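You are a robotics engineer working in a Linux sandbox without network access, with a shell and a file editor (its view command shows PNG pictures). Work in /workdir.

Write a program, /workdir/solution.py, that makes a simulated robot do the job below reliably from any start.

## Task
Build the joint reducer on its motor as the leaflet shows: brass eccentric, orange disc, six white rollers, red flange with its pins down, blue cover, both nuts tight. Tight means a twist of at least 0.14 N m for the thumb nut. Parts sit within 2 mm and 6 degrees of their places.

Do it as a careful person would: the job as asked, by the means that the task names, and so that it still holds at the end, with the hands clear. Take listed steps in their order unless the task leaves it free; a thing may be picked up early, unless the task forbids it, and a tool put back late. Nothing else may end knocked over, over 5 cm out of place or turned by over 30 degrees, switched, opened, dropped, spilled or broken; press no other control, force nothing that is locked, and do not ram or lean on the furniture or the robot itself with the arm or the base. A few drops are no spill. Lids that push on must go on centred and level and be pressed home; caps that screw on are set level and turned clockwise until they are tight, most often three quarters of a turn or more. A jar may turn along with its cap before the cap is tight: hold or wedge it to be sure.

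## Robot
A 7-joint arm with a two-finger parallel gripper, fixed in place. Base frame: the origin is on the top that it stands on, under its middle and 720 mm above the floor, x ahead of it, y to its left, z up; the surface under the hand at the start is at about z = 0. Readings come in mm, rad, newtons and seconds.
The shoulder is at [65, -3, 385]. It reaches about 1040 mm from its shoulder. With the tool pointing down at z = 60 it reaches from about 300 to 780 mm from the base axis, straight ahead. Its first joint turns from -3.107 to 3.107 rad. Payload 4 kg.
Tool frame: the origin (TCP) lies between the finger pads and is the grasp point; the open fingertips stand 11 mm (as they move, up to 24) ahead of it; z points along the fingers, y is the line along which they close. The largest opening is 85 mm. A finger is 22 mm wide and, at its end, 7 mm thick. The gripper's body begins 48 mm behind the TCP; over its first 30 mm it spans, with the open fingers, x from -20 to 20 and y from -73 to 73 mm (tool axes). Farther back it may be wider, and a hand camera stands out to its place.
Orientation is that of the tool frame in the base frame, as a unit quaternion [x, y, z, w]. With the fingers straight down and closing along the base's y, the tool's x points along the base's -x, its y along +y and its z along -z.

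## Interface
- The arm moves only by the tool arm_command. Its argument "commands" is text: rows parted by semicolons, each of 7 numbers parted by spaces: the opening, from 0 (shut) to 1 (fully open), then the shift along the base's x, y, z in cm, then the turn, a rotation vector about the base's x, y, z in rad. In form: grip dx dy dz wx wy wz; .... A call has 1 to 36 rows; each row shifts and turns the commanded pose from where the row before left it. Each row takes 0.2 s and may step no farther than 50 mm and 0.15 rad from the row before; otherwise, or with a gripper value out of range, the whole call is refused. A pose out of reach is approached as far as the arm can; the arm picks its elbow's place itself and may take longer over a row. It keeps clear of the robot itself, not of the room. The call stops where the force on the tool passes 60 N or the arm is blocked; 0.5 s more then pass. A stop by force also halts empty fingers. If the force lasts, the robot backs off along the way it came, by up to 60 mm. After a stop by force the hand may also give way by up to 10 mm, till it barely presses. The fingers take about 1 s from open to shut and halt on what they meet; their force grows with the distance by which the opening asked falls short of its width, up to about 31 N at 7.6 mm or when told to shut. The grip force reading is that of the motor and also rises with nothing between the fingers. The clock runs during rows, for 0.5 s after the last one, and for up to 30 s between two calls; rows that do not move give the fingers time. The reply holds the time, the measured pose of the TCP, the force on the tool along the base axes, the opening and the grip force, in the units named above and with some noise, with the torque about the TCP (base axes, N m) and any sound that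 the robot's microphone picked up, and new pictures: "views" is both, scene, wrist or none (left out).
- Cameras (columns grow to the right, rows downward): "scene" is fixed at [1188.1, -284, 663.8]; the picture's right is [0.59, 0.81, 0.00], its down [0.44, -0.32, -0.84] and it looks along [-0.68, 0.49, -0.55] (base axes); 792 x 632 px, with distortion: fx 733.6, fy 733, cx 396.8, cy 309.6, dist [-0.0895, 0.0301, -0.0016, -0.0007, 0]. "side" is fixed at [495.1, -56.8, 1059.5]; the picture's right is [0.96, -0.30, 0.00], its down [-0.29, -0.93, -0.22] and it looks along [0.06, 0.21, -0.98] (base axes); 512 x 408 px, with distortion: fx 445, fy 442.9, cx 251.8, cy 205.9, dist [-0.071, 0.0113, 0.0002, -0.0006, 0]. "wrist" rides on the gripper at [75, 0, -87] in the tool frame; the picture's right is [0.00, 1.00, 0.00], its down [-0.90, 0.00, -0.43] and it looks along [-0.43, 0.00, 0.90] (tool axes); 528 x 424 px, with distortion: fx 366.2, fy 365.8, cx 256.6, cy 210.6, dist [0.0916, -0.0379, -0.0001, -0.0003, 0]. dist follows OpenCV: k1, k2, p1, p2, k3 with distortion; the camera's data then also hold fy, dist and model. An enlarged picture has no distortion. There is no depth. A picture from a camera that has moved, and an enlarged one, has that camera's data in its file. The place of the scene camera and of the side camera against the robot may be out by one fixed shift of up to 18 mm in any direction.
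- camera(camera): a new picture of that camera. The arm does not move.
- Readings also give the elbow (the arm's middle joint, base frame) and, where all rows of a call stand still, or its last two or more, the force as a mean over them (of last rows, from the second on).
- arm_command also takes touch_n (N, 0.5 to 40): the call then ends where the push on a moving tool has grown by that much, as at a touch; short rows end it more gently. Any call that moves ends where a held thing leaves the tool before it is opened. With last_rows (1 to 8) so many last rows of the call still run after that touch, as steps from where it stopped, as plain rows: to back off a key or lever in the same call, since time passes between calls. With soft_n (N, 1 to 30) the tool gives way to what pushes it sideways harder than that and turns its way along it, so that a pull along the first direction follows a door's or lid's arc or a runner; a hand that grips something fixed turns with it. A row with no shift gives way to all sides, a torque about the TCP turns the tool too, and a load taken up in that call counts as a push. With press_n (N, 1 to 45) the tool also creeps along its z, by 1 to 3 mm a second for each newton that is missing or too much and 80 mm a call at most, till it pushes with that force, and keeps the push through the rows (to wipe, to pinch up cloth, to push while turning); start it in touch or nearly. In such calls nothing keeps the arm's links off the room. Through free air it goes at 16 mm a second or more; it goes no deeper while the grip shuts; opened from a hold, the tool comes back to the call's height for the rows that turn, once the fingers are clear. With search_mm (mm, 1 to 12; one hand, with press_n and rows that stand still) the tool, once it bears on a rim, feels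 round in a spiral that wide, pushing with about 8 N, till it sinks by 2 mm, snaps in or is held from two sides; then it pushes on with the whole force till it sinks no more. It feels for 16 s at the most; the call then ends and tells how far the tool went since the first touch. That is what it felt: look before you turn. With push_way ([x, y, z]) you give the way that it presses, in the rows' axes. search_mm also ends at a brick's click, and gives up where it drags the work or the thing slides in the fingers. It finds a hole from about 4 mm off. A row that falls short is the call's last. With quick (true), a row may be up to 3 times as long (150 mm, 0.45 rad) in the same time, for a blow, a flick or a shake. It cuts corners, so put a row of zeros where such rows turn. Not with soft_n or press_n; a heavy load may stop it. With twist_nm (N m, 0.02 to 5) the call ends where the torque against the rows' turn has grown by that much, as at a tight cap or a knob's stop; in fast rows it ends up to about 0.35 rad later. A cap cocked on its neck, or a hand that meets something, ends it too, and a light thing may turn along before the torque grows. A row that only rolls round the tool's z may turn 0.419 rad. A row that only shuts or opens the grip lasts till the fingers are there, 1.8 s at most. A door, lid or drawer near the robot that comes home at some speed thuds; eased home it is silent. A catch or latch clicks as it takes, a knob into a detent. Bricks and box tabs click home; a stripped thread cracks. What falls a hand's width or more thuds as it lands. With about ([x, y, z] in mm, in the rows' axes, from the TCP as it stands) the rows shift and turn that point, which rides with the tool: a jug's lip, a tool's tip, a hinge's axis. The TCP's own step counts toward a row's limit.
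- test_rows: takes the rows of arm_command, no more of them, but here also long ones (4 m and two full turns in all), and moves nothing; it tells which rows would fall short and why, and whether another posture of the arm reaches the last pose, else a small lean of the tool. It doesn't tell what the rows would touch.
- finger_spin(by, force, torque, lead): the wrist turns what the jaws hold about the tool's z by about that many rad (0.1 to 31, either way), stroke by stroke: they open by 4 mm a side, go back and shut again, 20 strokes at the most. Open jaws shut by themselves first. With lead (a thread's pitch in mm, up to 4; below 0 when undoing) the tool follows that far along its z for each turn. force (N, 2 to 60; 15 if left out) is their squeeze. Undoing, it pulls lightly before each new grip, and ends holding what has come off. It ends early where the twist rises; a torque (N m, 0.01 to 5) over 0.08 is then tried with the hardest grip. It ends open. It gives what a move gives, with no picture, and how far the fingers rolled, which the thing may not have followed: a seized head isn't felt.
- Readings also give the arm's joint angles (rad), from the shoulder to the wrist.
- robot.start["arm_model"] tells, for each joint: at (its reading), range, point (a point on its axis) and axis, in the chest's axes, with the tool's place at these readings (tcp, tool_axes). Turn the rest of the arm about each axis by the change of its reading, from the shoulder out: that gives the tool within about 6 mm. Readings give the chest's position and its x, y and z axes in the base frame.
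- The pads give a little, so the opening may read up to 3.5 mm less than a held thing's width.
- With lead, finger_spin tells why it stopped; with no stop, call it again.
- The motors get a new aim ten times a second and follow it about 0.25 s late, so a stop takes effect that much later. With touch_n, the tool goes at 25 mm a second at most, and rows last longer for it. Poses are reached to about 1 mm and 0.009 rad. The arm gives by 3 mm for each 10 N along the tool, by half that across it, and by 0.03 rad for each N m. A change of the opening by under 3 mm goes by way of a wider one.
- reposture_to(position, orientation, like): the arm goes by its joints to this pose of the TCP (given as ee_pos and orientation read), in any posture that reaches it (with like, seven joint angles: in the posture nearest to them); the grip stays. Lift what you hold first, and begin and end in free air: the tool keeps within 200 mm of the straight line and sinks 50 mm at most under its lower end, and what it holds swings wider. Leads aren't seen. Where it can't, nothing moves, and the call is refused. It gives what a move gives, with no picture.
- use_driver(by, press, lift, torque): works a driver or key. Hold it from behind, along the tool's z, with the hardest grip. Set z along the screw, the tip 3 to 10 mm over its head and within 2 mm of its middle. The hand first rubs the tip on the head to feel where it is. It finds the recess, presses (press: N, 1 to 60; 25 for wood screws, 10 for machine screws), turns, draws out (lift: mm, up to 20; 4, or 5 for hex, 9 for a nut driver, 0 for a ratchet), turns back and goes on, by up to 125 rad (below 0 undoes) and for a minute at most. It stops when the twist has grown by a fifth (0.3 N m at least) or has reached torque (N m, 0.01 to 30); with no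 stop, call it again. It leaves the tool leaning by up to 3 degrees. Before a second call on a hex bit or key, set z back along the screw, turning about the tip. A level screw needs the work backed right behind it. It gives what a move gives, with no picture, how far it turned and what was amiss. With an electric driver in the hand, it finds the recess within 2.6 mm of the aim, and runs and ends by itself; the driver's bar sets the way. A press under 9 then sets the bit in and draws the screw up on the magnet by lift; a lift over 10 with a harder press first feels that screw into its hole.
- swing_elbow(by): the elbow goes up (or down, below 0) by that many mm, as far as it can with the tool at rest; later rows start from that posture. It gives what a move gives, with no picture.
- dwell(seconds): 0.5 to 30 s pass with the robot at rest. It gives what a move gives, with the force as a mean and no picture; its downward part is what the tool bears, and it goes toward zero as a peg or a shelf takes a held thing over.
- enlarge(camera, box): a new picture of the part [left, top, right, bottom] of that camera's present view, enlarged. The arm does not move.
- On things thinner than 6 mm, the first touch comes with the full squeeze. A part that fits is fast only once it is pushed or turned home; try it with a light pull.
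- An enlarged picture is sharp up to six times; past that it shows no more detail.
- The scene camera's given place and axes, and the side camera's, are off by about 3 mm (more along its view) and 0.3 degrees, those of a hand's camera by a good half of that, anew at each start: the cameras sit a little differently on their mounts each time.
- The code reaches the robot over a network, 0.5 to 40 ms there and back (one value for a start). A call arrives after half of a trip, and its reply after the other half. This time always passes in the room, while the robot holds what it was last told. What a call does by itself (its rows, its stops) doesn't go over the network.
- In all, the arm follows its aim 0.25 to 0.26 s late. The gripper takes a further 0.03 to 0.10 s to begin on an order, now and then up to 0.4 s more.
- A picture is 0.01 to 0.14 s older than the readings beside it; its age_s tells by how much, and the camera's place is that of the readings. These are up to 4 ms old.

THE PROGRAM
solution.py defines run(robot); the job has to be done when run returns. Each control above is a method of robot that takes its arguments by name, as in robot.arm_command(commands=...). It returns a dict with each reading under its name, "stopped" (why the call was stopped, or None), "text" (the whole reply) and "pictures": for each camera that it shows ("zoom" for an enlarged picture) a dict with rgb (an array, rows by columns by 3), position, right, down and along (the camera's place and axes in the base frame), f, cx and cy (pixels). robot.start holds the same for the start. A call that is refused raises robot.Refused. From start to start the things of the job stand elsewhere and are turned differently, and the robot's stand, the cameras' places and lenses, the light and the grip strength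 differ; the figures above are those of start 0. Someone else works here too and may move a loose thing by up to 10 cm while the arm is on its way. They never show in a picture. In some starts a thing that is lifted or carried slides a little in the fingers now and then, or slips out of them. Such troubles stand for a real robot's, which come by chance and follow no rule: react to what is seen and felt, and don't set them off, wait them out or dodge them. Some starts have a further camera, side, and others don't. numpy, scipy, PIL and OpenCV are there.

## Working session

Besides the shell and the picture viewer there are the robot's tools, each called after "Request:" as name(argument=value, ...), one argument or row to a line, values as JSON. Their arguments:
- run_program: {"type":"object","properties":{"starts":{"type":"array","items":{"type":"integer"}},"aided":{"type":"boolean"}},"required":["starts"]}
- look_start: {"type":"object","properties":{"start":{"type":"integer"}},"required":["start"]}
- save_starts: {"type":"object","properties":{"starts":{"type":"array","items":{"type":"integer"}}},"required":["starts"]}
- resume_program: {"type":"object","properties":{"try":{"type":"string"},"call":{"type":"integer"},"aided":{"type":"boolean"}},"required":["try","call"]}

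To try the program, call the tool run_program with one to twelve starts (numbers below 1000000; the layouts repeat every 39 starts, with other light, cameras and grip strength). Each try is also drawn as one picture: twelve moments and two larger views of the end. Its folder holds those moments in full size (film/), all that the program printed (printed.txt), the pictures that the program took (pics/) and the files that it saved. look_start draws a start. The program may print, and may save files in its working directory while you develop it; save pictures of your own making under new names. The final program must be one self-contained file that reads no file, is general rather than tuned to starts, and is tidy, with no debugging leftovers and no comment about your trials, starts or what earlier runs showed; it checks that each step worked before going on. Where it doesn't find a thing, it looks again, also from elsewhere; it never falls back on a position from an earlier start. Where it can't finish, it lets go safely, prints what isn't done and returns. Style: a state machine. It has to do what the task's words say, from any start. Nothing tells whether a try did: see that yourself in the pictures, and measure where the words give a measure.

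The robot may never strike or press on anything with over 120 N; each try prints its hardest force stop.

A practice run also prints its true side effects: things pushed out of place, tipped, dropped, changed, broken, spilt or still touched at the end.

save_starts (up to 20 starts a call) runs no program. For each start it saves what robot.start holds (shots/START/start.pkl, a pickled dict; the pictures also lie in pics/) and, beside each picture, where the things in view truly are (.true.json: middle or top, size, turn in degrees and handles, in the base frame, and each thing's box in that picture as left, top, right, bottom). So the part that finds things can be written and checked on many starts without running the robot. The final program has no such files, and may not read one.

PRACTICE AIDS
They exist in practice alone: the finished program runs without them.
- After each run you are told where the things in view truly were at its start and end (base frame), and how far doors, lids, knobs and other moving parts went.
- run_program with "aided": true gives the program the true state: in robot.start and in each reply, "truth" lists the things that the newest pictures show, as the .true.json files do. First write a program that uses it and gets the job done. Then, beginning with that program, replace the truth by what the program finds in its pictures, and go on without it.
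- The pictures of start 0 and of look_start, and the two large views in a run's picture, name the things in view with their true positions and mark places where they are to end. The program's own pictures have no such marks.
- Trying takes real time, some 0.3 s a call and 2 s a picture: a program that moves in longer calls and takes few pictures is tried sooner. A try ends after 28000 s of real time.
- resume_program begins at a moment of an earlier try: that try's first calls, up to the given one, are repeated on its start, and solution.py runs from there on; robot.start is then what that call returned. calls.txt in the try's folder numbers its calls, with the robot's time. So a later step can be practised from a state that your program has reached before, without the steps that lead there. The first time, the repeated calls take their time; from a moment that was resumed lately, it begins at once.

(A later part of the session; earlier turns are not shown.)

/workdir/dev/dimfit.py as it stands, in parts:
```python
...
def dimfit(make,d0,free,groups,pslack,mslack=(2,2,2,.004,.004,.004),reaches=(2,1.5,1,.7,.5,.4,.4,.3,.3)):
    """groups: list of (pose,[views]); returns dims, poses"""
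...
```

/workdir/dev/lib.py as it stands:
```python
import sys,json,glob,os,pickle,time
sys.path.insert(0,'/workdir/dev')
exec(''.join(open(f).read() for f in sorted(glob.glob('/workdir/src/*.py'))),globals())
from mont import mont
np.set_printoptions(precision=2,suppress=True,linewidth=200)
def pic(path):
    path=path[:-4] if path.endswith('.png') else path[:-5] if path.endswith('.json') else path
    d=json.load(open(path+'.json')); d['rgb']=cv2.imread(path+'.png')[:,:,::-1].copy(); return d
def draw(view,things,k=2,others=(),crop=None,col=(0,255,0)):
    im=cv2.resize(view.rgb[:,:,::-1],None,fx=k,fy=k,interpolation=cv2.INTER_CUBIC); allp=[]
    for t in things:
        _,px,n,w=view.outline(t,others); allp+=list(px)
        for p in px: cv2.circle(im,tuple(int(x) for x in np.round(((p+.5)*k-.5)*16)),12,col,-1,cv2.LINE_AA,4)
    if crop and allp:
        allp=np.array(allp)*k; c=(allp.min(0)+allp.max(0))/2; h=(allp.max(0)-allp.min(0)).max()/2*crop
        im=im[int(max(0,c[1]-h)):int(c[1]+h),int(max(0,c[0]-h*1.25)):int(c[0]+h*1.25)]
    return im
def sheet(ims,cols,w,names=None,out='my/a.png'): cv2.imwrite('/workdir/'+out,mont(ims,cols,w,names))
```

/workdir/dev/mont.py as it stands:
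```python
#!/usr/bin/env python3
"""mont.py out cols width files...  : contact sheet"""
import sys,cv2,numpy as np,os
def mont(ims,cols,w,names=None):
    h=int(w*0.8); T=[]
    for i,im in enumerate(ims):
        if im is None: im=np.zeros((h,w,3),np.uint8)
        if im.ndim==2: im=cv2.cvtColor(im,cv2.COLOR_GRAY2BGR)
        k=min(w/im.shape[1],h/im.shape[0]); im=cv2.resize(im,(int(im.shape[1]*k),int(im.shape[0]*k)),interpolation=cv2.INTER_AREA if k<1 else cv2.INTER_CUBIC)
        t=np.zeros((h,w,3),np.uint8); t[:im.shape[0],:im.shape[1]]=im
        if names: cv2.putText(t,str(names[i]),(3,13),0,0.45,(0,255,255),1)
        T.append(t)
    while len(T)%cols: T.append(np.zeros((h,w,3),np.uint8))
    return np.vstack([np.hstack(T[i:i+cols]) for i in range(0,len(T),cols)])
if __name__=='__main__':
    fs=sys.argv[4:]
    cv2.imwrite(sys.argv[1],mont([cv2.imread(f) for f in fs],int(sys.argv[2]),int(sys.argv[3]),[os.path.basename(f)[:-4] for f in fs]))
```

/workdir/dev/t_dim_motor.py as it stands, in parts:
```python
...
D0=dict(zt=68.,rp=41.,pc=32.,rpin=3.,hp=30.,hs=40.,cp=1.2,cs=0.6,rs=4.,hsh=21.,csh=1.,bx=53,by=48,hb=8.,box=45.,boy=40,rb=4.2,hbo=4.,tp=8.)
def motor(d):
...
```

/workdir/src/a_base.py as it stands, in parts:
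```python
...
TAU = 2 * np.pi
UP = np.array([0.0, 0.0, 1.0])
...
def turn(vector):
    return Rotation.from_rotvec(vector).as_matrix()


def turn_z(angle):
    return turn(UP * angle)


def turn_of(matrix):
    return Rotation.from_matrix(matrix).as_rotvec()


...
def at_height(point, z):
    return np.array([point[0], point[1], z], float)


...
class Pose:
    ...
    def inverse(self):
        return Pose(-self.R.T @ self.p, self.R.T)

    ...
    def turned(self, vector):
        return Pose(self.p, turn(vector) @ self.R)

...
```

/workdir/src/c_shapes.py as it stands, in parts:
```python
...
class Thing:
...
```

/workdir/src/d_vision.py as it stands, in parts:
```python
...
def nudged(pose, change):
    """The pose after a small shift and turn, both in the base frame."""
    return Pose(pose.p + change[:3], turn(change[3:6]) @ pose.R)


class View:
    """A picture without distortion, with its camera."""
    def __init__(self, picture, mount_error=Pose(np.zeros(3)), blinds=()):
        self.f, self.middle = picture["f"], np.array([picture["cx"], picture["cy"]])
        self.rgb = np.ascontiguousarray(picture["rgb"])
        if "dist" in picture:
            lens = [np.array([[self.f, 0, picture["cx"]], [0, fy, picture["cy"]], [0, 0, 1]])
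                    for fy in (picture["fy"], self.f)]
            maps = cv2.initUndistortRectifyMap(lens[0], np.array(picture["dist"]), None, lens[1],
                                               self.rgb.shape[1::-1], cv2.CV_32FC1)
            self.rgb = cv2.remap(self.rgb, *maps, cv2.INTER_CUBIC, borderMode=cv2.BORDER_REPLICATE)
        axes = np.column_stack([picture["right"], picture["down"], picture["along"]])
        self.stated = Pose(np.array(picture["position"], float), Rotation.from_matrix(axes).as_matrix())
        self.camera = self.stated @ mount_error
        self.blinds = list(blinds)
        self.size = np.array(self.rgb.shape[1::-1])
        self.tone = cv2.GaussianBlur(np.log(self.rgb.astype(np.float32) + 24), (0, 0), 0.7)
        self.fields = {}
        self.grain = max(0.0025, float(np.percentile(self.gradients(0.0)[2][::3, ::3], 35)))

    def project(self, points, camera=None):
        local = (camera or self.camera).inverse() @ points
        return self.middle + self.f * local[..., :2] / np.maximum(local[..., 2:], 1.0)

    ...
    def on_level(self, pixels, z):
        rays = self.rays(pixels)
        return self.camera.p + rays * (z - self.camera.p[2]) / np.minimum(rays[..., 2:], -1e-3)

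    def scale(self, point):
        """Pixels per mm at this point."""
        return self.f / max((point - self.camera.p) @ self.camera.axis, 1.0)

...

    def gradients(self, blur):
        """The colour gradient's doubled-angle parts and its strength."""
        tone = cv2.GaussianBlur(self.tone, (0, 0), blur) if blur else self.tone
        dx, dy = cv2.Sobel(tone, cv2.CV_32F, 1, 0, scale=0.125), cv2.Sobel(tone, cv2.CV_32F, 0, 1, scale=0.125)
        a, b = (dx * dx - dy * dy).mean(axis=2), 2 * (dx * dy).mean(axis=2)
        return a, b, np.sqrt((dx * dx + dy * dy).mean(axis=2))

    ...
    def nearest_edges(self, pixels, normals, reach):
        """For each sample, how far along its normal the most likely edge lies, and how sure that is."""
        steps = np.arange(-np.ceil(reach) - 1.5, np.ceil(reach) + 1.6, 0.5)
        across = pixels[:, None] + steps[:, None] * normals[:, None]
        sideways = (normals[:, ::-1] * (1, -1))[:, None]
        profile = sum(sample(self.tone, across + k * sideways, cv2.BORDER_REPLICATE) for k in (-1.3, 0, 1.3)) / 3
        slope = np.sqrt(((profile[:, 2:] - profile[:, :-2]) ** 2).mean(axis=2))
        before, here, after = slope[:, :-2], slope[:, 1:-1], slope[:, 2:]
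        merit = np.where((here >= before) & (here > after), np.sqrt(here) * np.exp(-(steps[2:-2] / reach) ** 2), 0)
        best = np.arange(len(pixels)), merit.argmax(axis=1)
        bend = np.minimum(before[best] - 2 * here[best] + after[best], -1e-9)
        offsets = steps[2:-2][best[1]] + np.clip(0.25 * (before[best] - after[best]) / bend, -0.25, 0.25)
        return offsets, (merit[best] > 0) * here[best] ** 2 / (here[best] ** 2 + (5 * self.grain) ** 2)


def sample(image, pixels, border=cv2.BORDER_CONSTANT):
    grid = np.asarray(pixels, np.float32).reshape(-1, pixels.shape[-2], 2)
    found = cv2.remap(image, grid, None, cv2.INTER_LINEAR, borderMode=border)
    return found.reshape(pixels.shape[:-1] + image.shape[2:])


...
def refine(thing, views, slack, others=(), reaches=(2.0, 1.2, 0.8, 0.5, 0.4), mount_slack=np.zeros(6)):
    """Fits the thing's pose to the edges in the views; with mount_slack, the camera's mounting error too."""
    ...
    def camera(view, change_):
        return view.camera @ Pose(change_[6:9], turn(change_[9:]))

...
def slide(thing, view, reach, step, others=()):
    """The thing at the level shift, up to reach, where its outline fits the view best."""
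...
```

View /workdir/my/a.png

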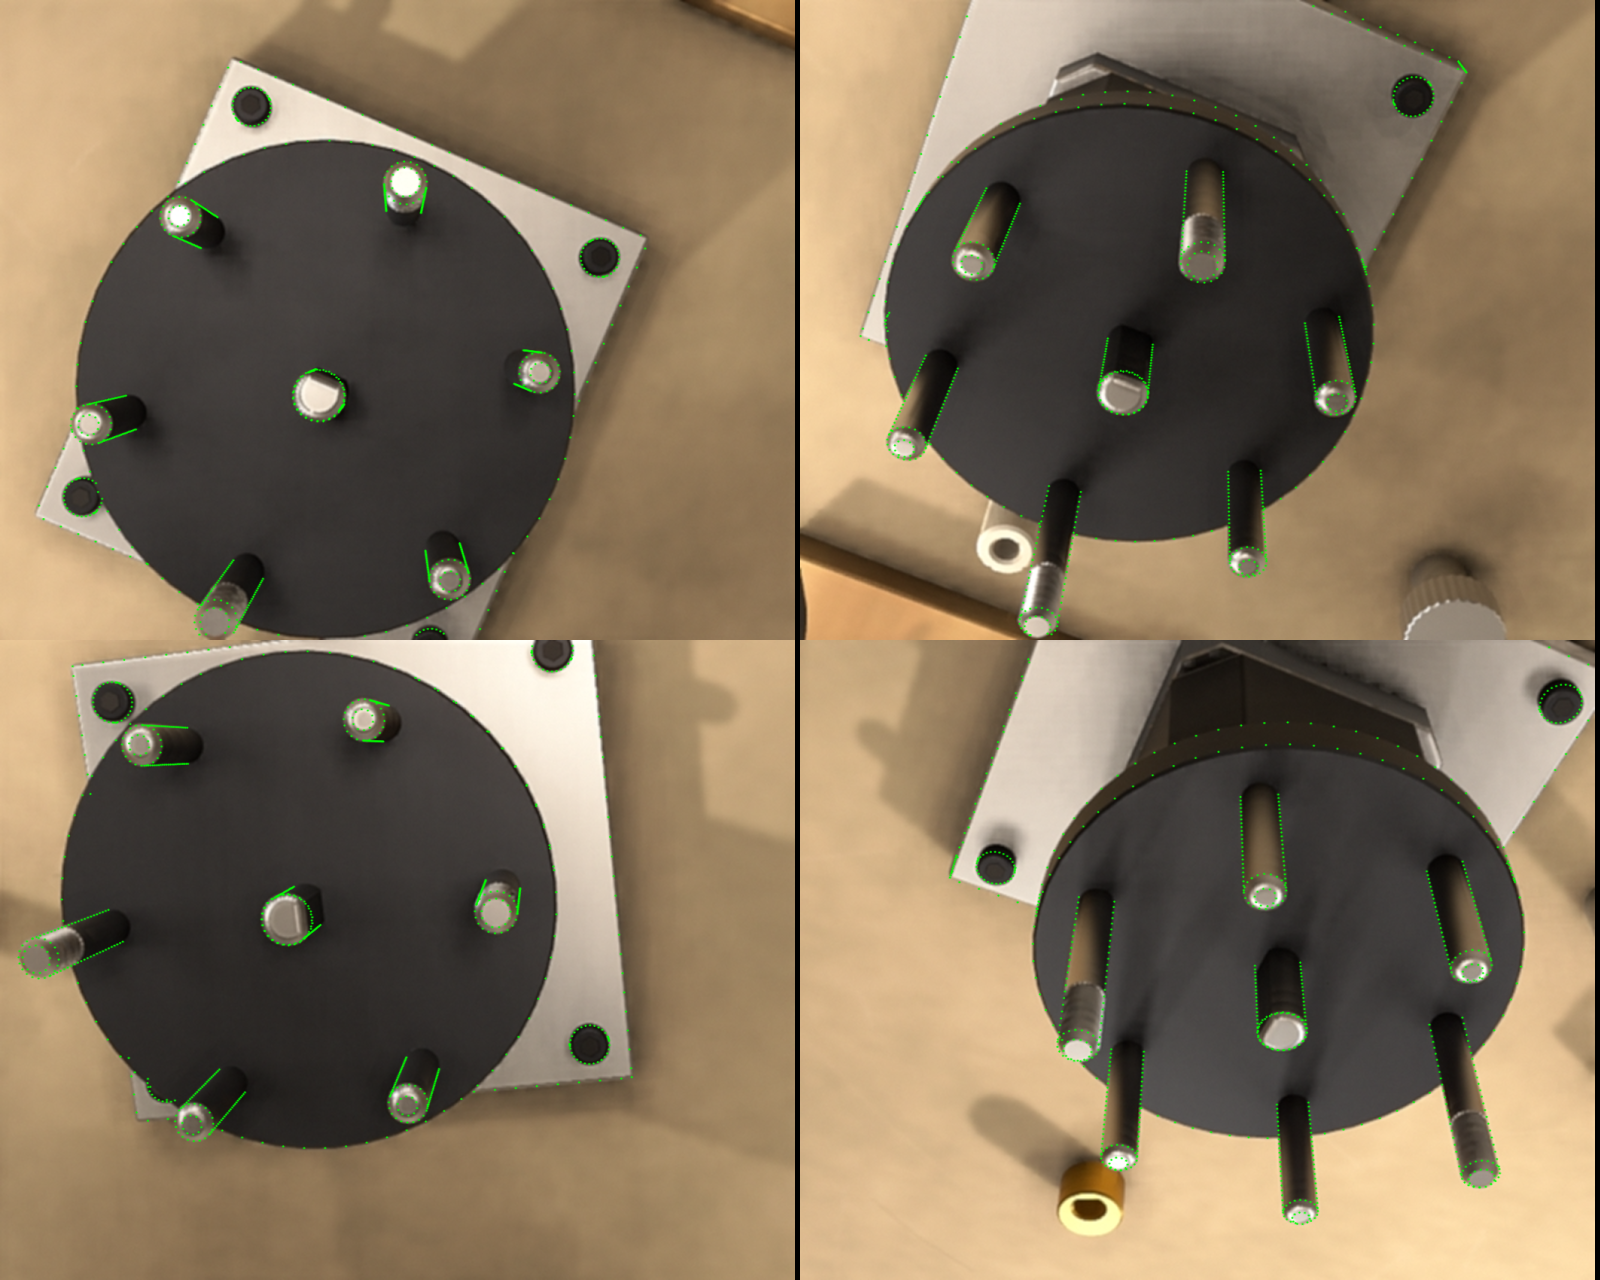

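```bash
cd /workdir && python3 - <<'EOF'
s=open('src/d_vision.py').read()
s=s.replace("""        self.tone = cv2.GaussianBlur(np.log(self.rgb.astype(np.float32) + 24), (0, 0), 0.7)
""","""        self.smooth = cv2.GaussianBlur(self.rgb.astype(np.float32) + 24, (0, 0), 0.7)
""")
s=s.replace("""        self.grain = max(0.0025, float(np.percentile(self.gradients(0.0)[2][::3, ::3], 35)))
""","""        self.grain = max(0.0025, float(np.percentile(self.gradients()[2][::3, ::3], 35)))
""")
s=s.replace('''    def gradients(self, blur):
        """The colour gradient's doubled-angle parts and its strength."""
        tone = cv2.GaussianBlur(self.tone, (0, 0), blur) if blur else self.tone
        dx, dy = cv2.Sobel(tone, cv2.CV_32F, 1, 0, scale=0.125), cv2.Sobel(tone, cv2.CV_32F, 0, 1, scale=0.125)
''','''    def gradients(self):
        """The colour gradient's doubled-angle parts and its strength, against the brightness around it."""
        level = 8 * cv2.blur(self.smooth.mean(axis=2), (7, 7))[..., None]
        dx, dy = cv2.Sobel(self.smooth, cv2.CV_32F, 1, 0) / level, cv2.Sobel(self.smooth, cv2.CV_32F, 0, 1) / level
''')
s=s.replace("self.gradients(0.0)","self.gradients()")
s=s.replace("sample(self.tone, across","sample(self.smooth, across")
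s=s.replace("slope = np.sqrt(((profile[:, 2:] - profile[:, :-2]) ** 2).mean(axis=2))","slope = np.sqrt(((profile[:, 2:] - profile[:, :-2]) ** 2).mean(axis=2)) / profile.mean(axis=(1, 2))[:, None]")
open('src/d_vision.py','w').write(s)
EOF
cat > dev/t_dim_motor2.py <<'EOF'
from t_dim_motor import *
D0.update(zt=69.3,rp=41,pc=32.2,hp=27.4,hs=36.6,cp=1.4,cs=.9,hsh=18.3,csh=1.,hbo=3,tp=7.5)
sh=motor(D0); G=[]; names=[]
for r in ['007_start0','007_start5','007_start9']+[f'008_start{k}' for k in(3,6,7,25,26,27,30,36)]:
    vs=[View(pic(f'runs/{r}/m{k}')) for k in range(4)]
    c=vs[1].on_level(vs[1].size/2,90.)
    t0=time.time()
    t=max((slide(Thing(sh,Pose(at_height(c,0),turn_z(a))),vs[1],30,2.) for a in np.radians(np.arange(0,180,5))),key=lambda t:t.score); s0=t.score
    t=refine(t,vs[1:2],[5,5,3,0,0,.1],reaches=(3,2,1.2,.8)); s1=t.score
    t=refine(t,vs,[5,5,0,0,0,.1],reaches=(5,4,3,2,1.2,.8,.5),mount_slack=[2,2,2,.005,.005,.005])
    e=vs[0].stated.inverse()@vs[0].camera; print(r,t.pose.p,round(np.degrees(t.pose.yaw),2),np.array([s0,s1,t.score]),e.p,turn_of(e.R)*1e3,round(time.time()-t0,1))
    if t.score>.55:
        for v in vs: v.camera=vs[0].stated.inverse()@vs[0].camera if 0 else v.camera
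        G.append((t.pose,vs)); names.append(r)
d,T=dimfit(motor,D0,[k for k in D0 if k!='hb'],G,[5,5,0,0,0,.1],reaches=(1,.7,.5,.4,.3,.3))
cal={}
for r,t,(_,vs) in zip(names,T,G):
    e=vs[0].stated.inverse()@vs[0].camera; print(r,t.pose.p,round(np.degrees(t.pose.yaw),2),round(t.score,2),e.p,turn_of(e.R)*1e3); cal[r]=(t.pose.p,t.pose.R,e.p,e.R)
pickle.dump(cal,open('my/cal.pkl','wb'))
sheet([draw(vs[1],[],3)[...] if 0 else (lambda v,p:cv2.getRectSubPix(v.rgb[:,:,::-1].copy(),(60,48),tuple(v.project(p))))(vs[1],t.pose@np.array([0,0,87.])) for t,(_,vs) in zip(T,G)],6,260,names)
EOF
time python3 dev/t_dim_motor2.py
```

```text
007_start0 [524.87 204.67   6.85] -0.17 [0.39 0.77 0.62] [2.   0.86 0.77] [-2.28 -4.43  5.07] 3.9
007_start5 [674.5  205.57   7.66] -0.57 [0.35 0.73 0.58] [1.13 2.27 0.95] [-0.25 -8.29  7.1 ] 3.5
007_start9 [ 552.82 -189.02    5.27] 134.34 [0.33 0.74 0.29] [0.96 0.14 0.31] [-1.7  -4.5  13.14] 3.5
008_start3 [526.2  254.91   6.7 ] 119.54 [0.41 0.46 0.46] [0.89 1.96 1.06] [-0.24 -3.81  7.96] 3.8
008_start6 [573.87 204.94   3.09] 119.95 [0.33 0.34 0.55] [ 0.38 -0.54  1.29] [5.06 3.51 1.86] 3.7
008_start7 [525.49 256.8    8.34] 119.92 [0.41 0.47 0.47] [-1.24  2.69  0.82] [4.01 2.39 1.56] 3.8
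008_start25 [573.91 254.07   6.6 ] 119.51 [0.37 0.53 0.44] [ 1.81 -0.06  0.26] [-0.08 -2.86  9.36] 3.9
008_start26 [524.45 255.94   5.06] -0.36 [0.41 0.72 0.69] [-0.56  1.72  1.28] [-2.44 -0.88  5.74] 3.6
008_start27 [375.86  14.38   7.41] 44.72 [0.47 0.74 0.64] [1.   1.64 1.15] [-2.13 -4.87  0.75] 3.7
008_start30 [226.3  517.13  10.61] 164.91 [0.38 0.55 0.27] [0.75 1.58 0.86] [ 1.76 -1.11 -0.75] 3.4
008_start36 [ 551.43 -189.56    5.42] 74.34 [0.35 0.33 0.52] [0.77 0.96 2.57] [ 0.93 -3.03  7.86] 3.7
{'zt': 67.93, 'rp': 40.33, 'pc': 31.79, 'rpin': 2.85, 'hp': 26.86, 'hs': 36.01, 'cp': 1.34, 'cs': 0.98, 'rs': 3.76, 'hsh': 17.68, 'csh': 0.79, 'bx': 52.07, 'by': 47.18, 'hb': 8.0, 'box': 44.24, 'boy': 39.4, 'rb': 3.95, 'hbo': 2.98, 'tp': 7.13}
007_start0 [524.53 204.98   6.85] -0.93 0.67 [2.78 0.11 5.45] [-2.8  -8.78 16.75]
007_start5 [674.63 205.61   7.66] -0.42 0.61 [0.92 1.3  5.7 ] [-1.61 -7.19  4.32]
008_start26 [524.76 256.15   5.06] -0.16 0.73 [-0.61  0.86  6.13] [-2.9   0.18  2.72]
008_start27 [375.99  14.33   7.41] 44.49 0.68 [1.28 0.92 5.82] [-2.21 -6.27  3.8 ]
real	0m56.295s
user	1m17.906s
sys	0m2.731s
```

View /workdir/my/a.png

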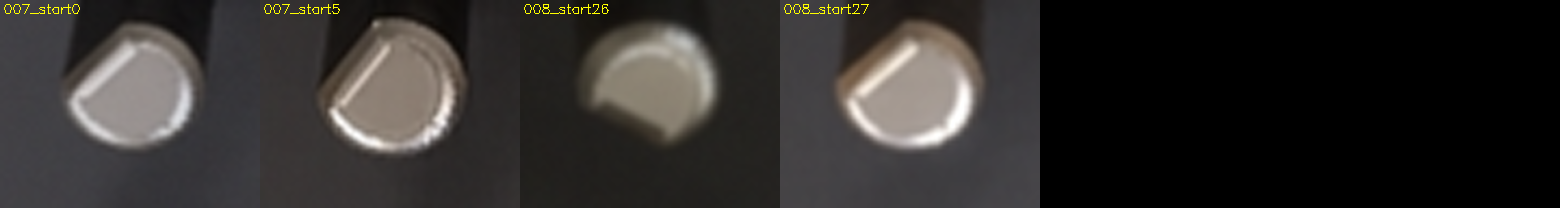

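```bash
cd /workdir && cat > dev/t_dim_motor2.py <<'EOF'
from t_dim_motor import *
D0.update(zt=69.3,rp=41,pc=32.2,hp=27.4,hs=36.6,cp=1.4,cs=.9,hsh=18.3,csh=1.,hbo=3,tp=7.5)
sh=motor(D0); G=[]; names=[]
for r in ['004_start1','007_start0','007_start5','007_start9']+[f'008_start{k}' for k in(3,6,7,25,26,27,30,36)]:
    vs=[View(pic(f'runs/{r}/m{k}')) for k in range(4)]
    v0=vs[1] if r[2]!='4' else vs[0]
    c=v0.on_level(v0.size/2,90.)
    t=max((slide(Thing(sh,Pose(at_height(c,4),turn_z(a))),v0,30,2.) for a in np.radians(np.arange(0,60,4))),key=lambda t:t.score); s0=t.score
    T=[refine(Thing(sh,t.pose.turned(UP*k*TAU/6)),[v0],[5,5,5,0,0,.1],reaches=(4,3,2,1.2,.8,.5)) for k in range(3)]
    t=max(T,key=lambda t:t.score)
    each=[]
    for v in vs:
        u=refine(slide(t,v,10,1.),[v],[5,5,5,0,0,.1],reaches=(3,2,1.2,.8,.5)); each.append(u)
    print(r,t.pose.p,round(np.degrees(t.pose.yaw),2),np.array([u.score for u in T]),'|',*[f'{u.pose.p-t.pose.p*[1,1,0]} {np.degrees(u.pose.yaw-t.pose.yaw):.1f} {u.score:.2f} f{v.f:.0f};' for u,v in zip(each,vs)])
    G.append((t.pose.p,t.pose.R)); names.append(r)
pickle.dump(dict(zip(names,G)),open('my/mot.pkl','wb'))
EOF
time python3 dev/t_dim_motor2.py; for s in 0 5 9 3 6; do python3 -c "
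import json;d=json.load(open('shots/$s/pics/000_wrist.json'));print({k:d[k] for k in d if k not in('position','right','down','along')})"; done
```

```text
004_start1 [522.53 206.45   4.96] -0.2 [0.78 0.2  0.3 ] | [ 0.   -0.    4.96] -0.0 0.78 f828; [-0.82 -0.51  4.05] -0.1 0.72 f806; [ 0.6  -1.39  4.99] 0.0 0.75 f923; [ 0.68 -1.77  4.77] -0.0 0.75 f924;
007_start0 [523.15 204.99   6.83] 0.23 [0.77 0.5  0.56] | [0.58 0.41 7.1 ] -0.2 0.77 f882; [ 0.   -0.    6.83] -0.0 0.77 f878; [2.81 1.28 6.92] -0.1 0.75 f870; [3.63 0.16 7.03] -0.1 0.71 f863;
007_start5 [673.42 207.94   7.7 ] -0.08 [0.73 0.5  0.57] | [ 1.09 -3.26  8.07] -0.1 0.76 f878; [-0.  -0.   7.7] 0.0 0.73 f873; [ 3.61 -2.24  7.45] 0.1 0.71 f873; [ 0.52 -4.95  7.74] 0.1 0.69 f873;
007_start9 [ 552.74 -188.61    5.32] 135.08 [0.54 0.56 0.74] | [-2.03 -3.6   5.86] 0.1 0.76 f886; [-0.   -0.    5.31] 0.0 0.74 f868; [-0.83 -4.    5.22] -0.0 0.71 f878; [-2.81 -4.19  5.4 ] -0.0 0.71 f868;
008_start3 [528.24 255.81   6.61] 0.1 [0.71 0.48 0.46] | [-3.89  0.02  6.6 ] -0.0 0.76 f866; [-0.    0.    6.61] -0.0 0.71 f873; [-1.78 -2.92  6.49] -0.0 0.69 f873; [1.24 1.14 5.36] -0.0 0.74 f882;
008_start6 [572.51 205.65   4.96] -0.02 [0.69 0.5  0.54] | [ 1.37 -2.31  4.98] 0.1 0.75 f873; [-0.   -0.    4.96] -0.0 0.68 f878; [2.46 0.2  5.12] 0.0 0.68 f873; [1.36 0.5  5.15] -0.1 0.75 f878;
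008_start7 [527.53 257.1    8.4 ] 0.03 [0.69 0.48 0.47] | [-3.04  1.39  7.99] -0.1 0.74 f882; [0.  0.  8.4] -0.0 0.69 f870; [-2.59 -2.47  8.32] 0.0 0.68 f873; [1.86 1.08 6.97] -0.1 0.75 f883;
008_start25 [573.6  255.23   6.66] 0.11 [0.7  0.5  0.53] | [-1.21 -1.62  7.38] -0.0 0.74 f1025; [0.   0.   6.66] 0.0 0.70 f873; [ 1.76 -0.98  6.39] 0.1 0.66 f878; [-0.73 -0.5   6.26] -0.0 0.69 f873;
008_start26 [527.16 256.51   5.01] 0.06 [0.72 0.5  0.5 ] | [-4.23  1.15  5.53] -0.1 0.77 f873; [0.   0.   5.02] 0.0 0.72 f868; [-3.25 -3.    4.95] -0.2 0.66 f878; [0.44 0.48 4.13] -0.1 0.73 f873;
008_start27 [378.16  14.48   7.43] 44.84 [0.73 0.54 0.54] | [-3.26  1.9   7.39] -0.0 0.70 f883; [0.   0.   7.43] 0.0 0.73 f863; [-3.3  -2.28  7.37] -0.0 0.70 f878; [ 1.74 -0.2   6.13] 0.2 0.71 f873;
008_start30 [226.25 518.49  10.54] 44.94 [0.72 0.49 0.55] | [-3.53 -3.19 10.91] 0.0 0.73 f868; [ 0.   -0.   10.54] -0.0 0.72 f882; [ 1.13 -5.14 10.89] 0.1 0.69 f873; [0.66 2.85 8.78] 0.0 0.74 f874;
008_start36 [ 552.77 -190.19    7.17] 134.77 [0.48 0.53 0.72] | [-1.58  2.23  7.41] 0.1 0.74 f882; [ 0.   -0.    7.17] -0.0 0.72 f868; [-2.22 -0.76  7.43] 0.1 0.64 f873; [ 1.14 -0.09  6.06] 0.1 0.75 f873;
{'f': 366.2, 'cx': 256.6, 'cy': 210.6, 'fy': 365.8, 'dist': [0.0916, -0.0379, -0.0001, -0.0003, 0], 'model': 'radial', 'age_s': 0.029}
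{'f': 366.2, 'cx': 256.6, 'cy': 210.6, 'fy': 365.8, 'dist': [0.0916, -0.0379, -0.0001, -0.0003, 0], 'model': 'radial', 'age_s': 0.031}
{'f': 366.2, 'cx': 256.6, 'cy': 210.6, 'fy': 365.8, 'dist': [0.0916, -0.0379, -0.0001, -0.0003, 0], 'model': 'radial', 'age_s': 0.031}
{'f': 366.2, 'cx': 256.6, 'cy': 210.6, 'fy': 365.8, 'dist': [0.0916, -0.0379, -0.0001, -0.0003, 0], 'model': 'radial', 'age_s': 0.056}
{'f': 366.2, 'cx': 256.6, 'cy': 210.6, 'fy': 365.8, 'dist': [0.0916, -0.0379, -0.0001, -0.0003, 0], 'model': 'radial', 'age_s': 0.036}
real	0m36.893s
user	0m46.763s
sys	0m1.046s
```

```bash
cd /workdir && cat > dev/t_dim_motor3.py <<'EOF'
from t_dim_motor import *
D0.update(zt=69.3+6.7,hb=14.7,rp=41,pc=32.2,hp=27.4,hs=36.6,cp=1.4,cs=.9,hsh=18.3,csh=1.,hbo=3,tp=7.5)
sh=motor(D0); G=[]; names=[]
for r,(p,R) in pickle.load(open('my/mot.pkl','rb')).items():
    vs=[View(pic(f'runs/{r}/m{k}')) for k in range(5 if r[2]=='4' else 4)]
    P=[refine(slide(Thing(sh,Pose(p-UP*6.7,R)),v,10,1.),[v],[5,5,5,0,0,.1],reaches=(3,2,1.2,.8,.5)).pose for v in vs]
    pts=np.array([[40,0,85],[-20,35,85],[-20,-35,85],[0,0,10.]])
    def res(x):
        return np.concatenate([((v.project(nudged(Pose(at_height(p,0),R),x)@pts,v.stated@Pose(x[6:9],turn(x[9:])))-v.project(q@pts))).ravel() for v,q in zip(vs,P)]+[x[2:5]*1e3,x[6:9]/2,x[9:]/.003])
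    s=optimize.least_squares(res,np.zeros(12),x_scale=[1,1,1,.01,.01,.01,1,1,1,.003,.003,.003]); x=s.x
    for v in vs: v.camera=v.stated@Pose(x[6:9],turn(x[9:]))
    print(r,x[6:9],x[9:]*1e3,s.fun[:-9].std())
    G.append((nudged(Pose(at_height(p,0),R),x),vs)); names.append(r)
d,T=dimfit(motor,D0,[k for k in D0],G,[5,5,0,0,0,.1],mslack=(3,3,3,.006,.006,.006),reaches=(1.5,1,.7,.5,.4,.3,.3))
cal={}
for r,t,(_,vs) in zip(names,T,G):
    e=vs[0].stated.inverse()@vs[0].camera; print(r,t.pose.p,round(np.degrees(t.pose.yaw),2),round(t.score,2),e.p,turn_of(e.R)*1e3); cal[r]=(t.pose.p,t.pose.R,e.p,e.R)
pickle.dump(cal,open('my/cal.pkl','wb'))
def top(v,t,z):
    g=np.linspace(-7,7,200); X,Y=np.meshgrid(g,-g[20:180]); return sample(v.rgb[:,:,::-1].copy(),v.project(t.pose@np.dstack([X,Y,0*X+z])))
sheet([top(vs[0],t,d['zt']+d['hsh']) for t,(_,vs) in zip(T,G)],6,260,names)
EOF
time python3 dev/t_dim_motor3.py
```

```text
004_start1 [ 0.95  2.82 -1.05] [-0.74 -5.13  1.36] 2.3422219822002606
007_start0 [1.38 1.13 1.31] [ 0.85 -1.63  2.73] 2.354151334595245
007_start5 [-0.46  1.56  2.27] [ 0.18 -0.83  2.62] 2.31628762674753
007_start9 [-1.82  1.82 -0.03] [-0.48 -0.18  0.54] 1.94966824923451
008_start3 [0.3  1.7  1.25] [-2.51 -0.74  1.24] 1.910666953608593
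008_start6 [ 0.92  0.34 -1.49] [0.64 0.82 1.22] 1.983137510628353
008_start7 [-0.74  1.06  2.55] [-1.46  0.18 -0.28] 1.6246838605632177
008_start25 [ 1.46 -0.05 -0.07] [ 0.59 -0.51  4.06] 0.859945171914717
008_start26 [-0.73  2.66  0.08] [-1.76  0.24  1.11] 1.5217654289712954
008_start27 [-0.05  2.03  2.07] [-0.17 -0.01 -0.51] 1.6232065373710793
008_start30 [-0.19  1.2   5.23] [0.07 0.38 1.04] 1.9245857887255289
008_start36 [0.21 1.25 1.4 ] [-0.43 -0.49  2.2 ] 1.2056430879427422
{'zt': 71.3, 'rp': 41.82, 'pc': 32.95, 'rpin': 2.96, 'hp': 27.88, 'hs': 37.41, 'cp': 1.32, 'cs': 1.03, 'rs': 3.94, 'hsh': 18.72, 'csh': 1.01, 'bx': 54.06, 'by': 49.01, 'hb': 8.55, 'box': 45.9, 'boy': 40.9, 'rb': 4.14, 'hbo': 3.34, 'tp': 7.39}
004_start1 [524.54 206.54  -0.  ] -0.33 0.76 [-0.03  1.08 -1.21] [-2.77 -1.93  2.04]
007_start0 [525.07 204.3   -0.  ] 0.23 0.76 [ 1.41 -0.63  0.73] [-0.51 -0.93 -2.09]
007_start5 [674.33 205.49  -0.  ] -0.32 0.74 [ 0.76 -0.04  1.82] [-0.71 -6.35  3.09]
007_start9 [ 550.54 -190.36   -0.  ] 135.2 0.74 [-2.45  0.14 -0.76] [-1.79  2.6  -1.53]
008_start3 [525.75 254.83  -0.  ] -0.73 0.73 [1.7  0.74 0.63] [ 2.2  -7.24 11.92]
008_start6 [574.01 204.57  -0.  ] 0.09 0.74 [ 0.3  -1.25 -2.19] [ 3.5   3.98 -0.17]
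008_start7 [525.13 256.68  -0.  ] 0.01 0.73 [-1.11  0.17  1.95] [4.31 1.64 0.31]
008_start25 [574.26 253.98  -0.  ] -0.22 0.69 [ 1.38 -1.91 -0.43] [-1.45 -1.59  5.3 ]
008_start26 [524.19 255.52  -0.  ] -0.19 0.73 [-0.93  0.53 -0.41] [-1.6   1.17  3.27]
008_start27 [375.7   14.32  -0.  ] 45.18 0.74 [ 0.09 -0.54  1.5 ] [-1.99 -0.44 -7.4 ]
008_start30 [225.22 515.39  -0.  ] 44.7 0.7 [ 0.8  -0.35  4.68] [ 2.26 -4.57  3.92]
008_start36 [ 551.3  -190.06   -0.  ] 135.52 0.71 [-0.56 -0.78  0.98] [ -0.09   3.77 -11.69]
real	1m16.108s
user	1m15.968s
sys	0m3.435s
```

View /workdir/my/a.png

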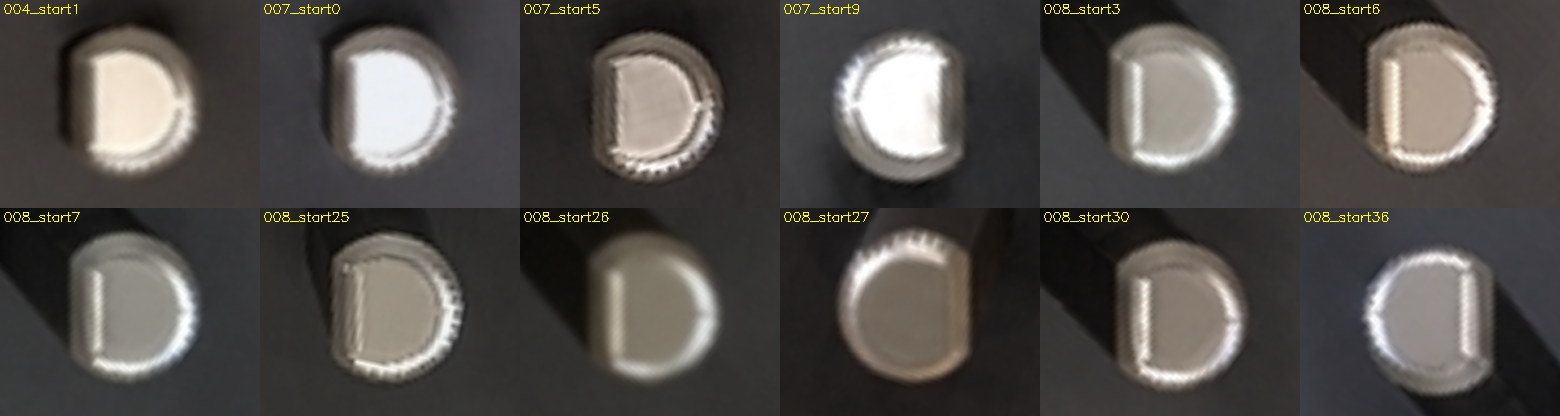

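```bash
cd /workdir
cat > dev/t_cal.py <<'EOF'
from t_dim_motor import *
D0.update(zt=71,hb=8.2,rp=41.85,pc=33,rpin=2.97,hp=28,hs=37.5,cp=1.35,cs=1,hsh=18.8,csh=1.,hbo=3.4,tp=7.4,bx=54.1,by=49.05,box=46,boy=41,rb=4.15,rs=3.95)
sh=motor(D0); cal=pickle.load(open('my/cal.pkl','rb'))
for r,(p,R,mp,mR) in list(cal.items()):
    vs=[View(pic(f'runs/{r}/m{k}'),Pose(mp,mR)) for k in range(5 if r[2]=='4' else 4)]
    P=[refine(Thing(sh,Pose(p,R)),[v],[3,3,3,.01,.01,.02],reaches=(1.2,.8,.5,.4,.3)).pose for v in vs]
    pts=np.array([[40,0,95],[-20,35,95],[-20,-35,95],[0,0,10.]])
    def res(x):
        return np.concatenate([((v.project(nudged(Pose(at_height(p,0),R),x)@pts,v.stated@Pose(x[6:9],turn(x[9:])))-v.project(q@pts))).ravel()/v.scale(q@pts[0])/.1 for v,q in zip(vs,P)]+[x[2:3]*1e3,x[3:5]*1e5,x[6:9]/[1.5,1.5,2.5],x[9:]/.003])
    s=optimize.least_squares(res,np.zeros(12),x_scale=[1,1,1,.01,.01,.01,1,1,1,.003,.003,.003]); x=s.x
    M=nudged(Pose(at_height(p,0),R),x); mo=Pose(x[6:9],turn(x[9:]))
    print(r,M.p[:2],round(np.degrees(M.yaw),2),x[6:9],x[9:]*1e3,round(s.fun[:-9].std()*.1,3),*[ (v.stated@mo@v.camera.inverse()@q)@np.array([0,0,95.])-M@np.array([0,0,95.]) for v,q in zip(vs,P)])
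    cal[r]=(M.p,M.R,mo.p,mo.R)
pickle.dump(cal,open('my/cal.pkl','wb'))
EOF
time python3 dev/t_cal.py; ls runs/00[78]_*/p*_nut_*.png runs/00[78]_*/p*_ecc*.png | wc -l;  python3 dev/mont.py my/a.png 8 200 $(ls runs/007_*/p*_nut_*.png runs/008_start{3,6,7,25,26,27,36}/p*_nut_*.png runs/00[78]_*/p*_ecc*_a.png runs/008_start{3,7,25,27,30,36}/p*roller_a.png| head -64)
```

```text
004_start1 [524.53 206.52] -0.33 [ 0.02  0.95 -1.18] [-2.69 -2.06  1.73] 0.119 [-0.17  0.01  0.08] [ 0.04 -0.13  0.2 ] [-0.03  0.22 -0.05] [ 0.05 -0.1  -0.23] [ 0.11 -0.03 -0.09]
007_start0 [525.09 204.28] 0.18 [ 1.35 -0.75  0.74] [-0.75 -0.71 -1.48] 0.072 [-0.    0.11  0.05] [ 0.01 -0.07 -0.08] [ 0.14 -0.09  0.06] [-0.07  0.03  0.04]
007_start5 [674.34 205.46] -0.11 [ 0.31 -0.18  1.77] [-1.03 -4.28 -0.04] 0.059 [-0.02 -0.09  0.  ] [-0.1   0.09  0.07] [-0.07 -0.   -0.15] [0.06 0.05 0.04]
007_start9 [ 550.55 -190.34] 135.08 [-2.34  0.23 -0.7 ] [-0.89  2.08  0.34] 0.095 [ 0.19 -0.03  0.18] [ 0.02 -0.01  0.08] [-0.16  0.09 -0.13] [-0.05 -0.04  0.12]
008_start3 [525.8  254.69] -0.03 [0.26 0.19 0.68] [ 0.69 -0.45  1.62] 0.135 [-0.1  -0.1  -0.03] [ 0.25 -0.1   0.06] [-0.11  0.21  0.04] [ 0.01  0.12 -0.14]
008_start6 [574.   204.54] 0.05 [ 0.5  -1.36 -2.2 ] [3.48 3.06 0.4 ] 0.038 [ 0.02 -0.   -0.01] [-0.07  0.02 -0.06] [-0.02  0.    0.02] [0.1  0.02 0.03]
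008_start7 [525.1  256.65] -0.03 [-1.06 -0.08  1.98] [3.68 1.44 1.12] 0.076 [ 0.1   0.03 -0.14] [-0.02  0.03  0.1 ] [ 0.09 -0.15  0.17] [-0.12 -0.05 -0.04]
008_start25 [574.27 253.88] -0.06 [ 1.31 -1.97 -0.48] [-0.88 -1.    2.59] 0.141 [-0.02  0.02  0.11] [-0.23 -0.02  0.27] [ 0.01  0.05 -0.06] [0.28 0.1  0.07]
008_start26 [524.27 255.48] -0.06 [-1.21  0.68 -0.52] [-0.59  2.45  0.77] 0.156 [-0.08 -0.02  0.22] [ 0.29  0.14 -0.07] [-0.19  0.15 -0.13] [-0.2   0.03  0.01]
008_start27 [375.7   14.38] 44.94 [ 0.57 -0.54  1.51] [-1.44 -2.6  -3.56] 0.079 [ 0.05 -0.03  0.03] [0.13 0.16 0.06] [-0.02 -0.01 -0.02] [-0.11 -0.1   0.02]
008_start30 [225.48 515.44] 45.01 [-0.24 -0.59  4.78] [ 2.58  0.75 -0.82] 0.16 [0.16 0.01 0.16] [-0.03  0.17 -0.2 ] [-0.06 -0.26  0.22] [-0.26 -0.08 -0.16]
008_start36 [ 551.11 -189.98] 135.07 [-0.26 -0.76  0.74] [ 0.95  2.16 -3.99] 0.177 [0.03 0.39 0.24] [ 0.16 -0.25  0.15] [ 0.03 -0.14  0.28] [-0.51  0.21 -0.12]
48
real	0m14.059s
user	0m13.909s
sys	0m0.344s
```

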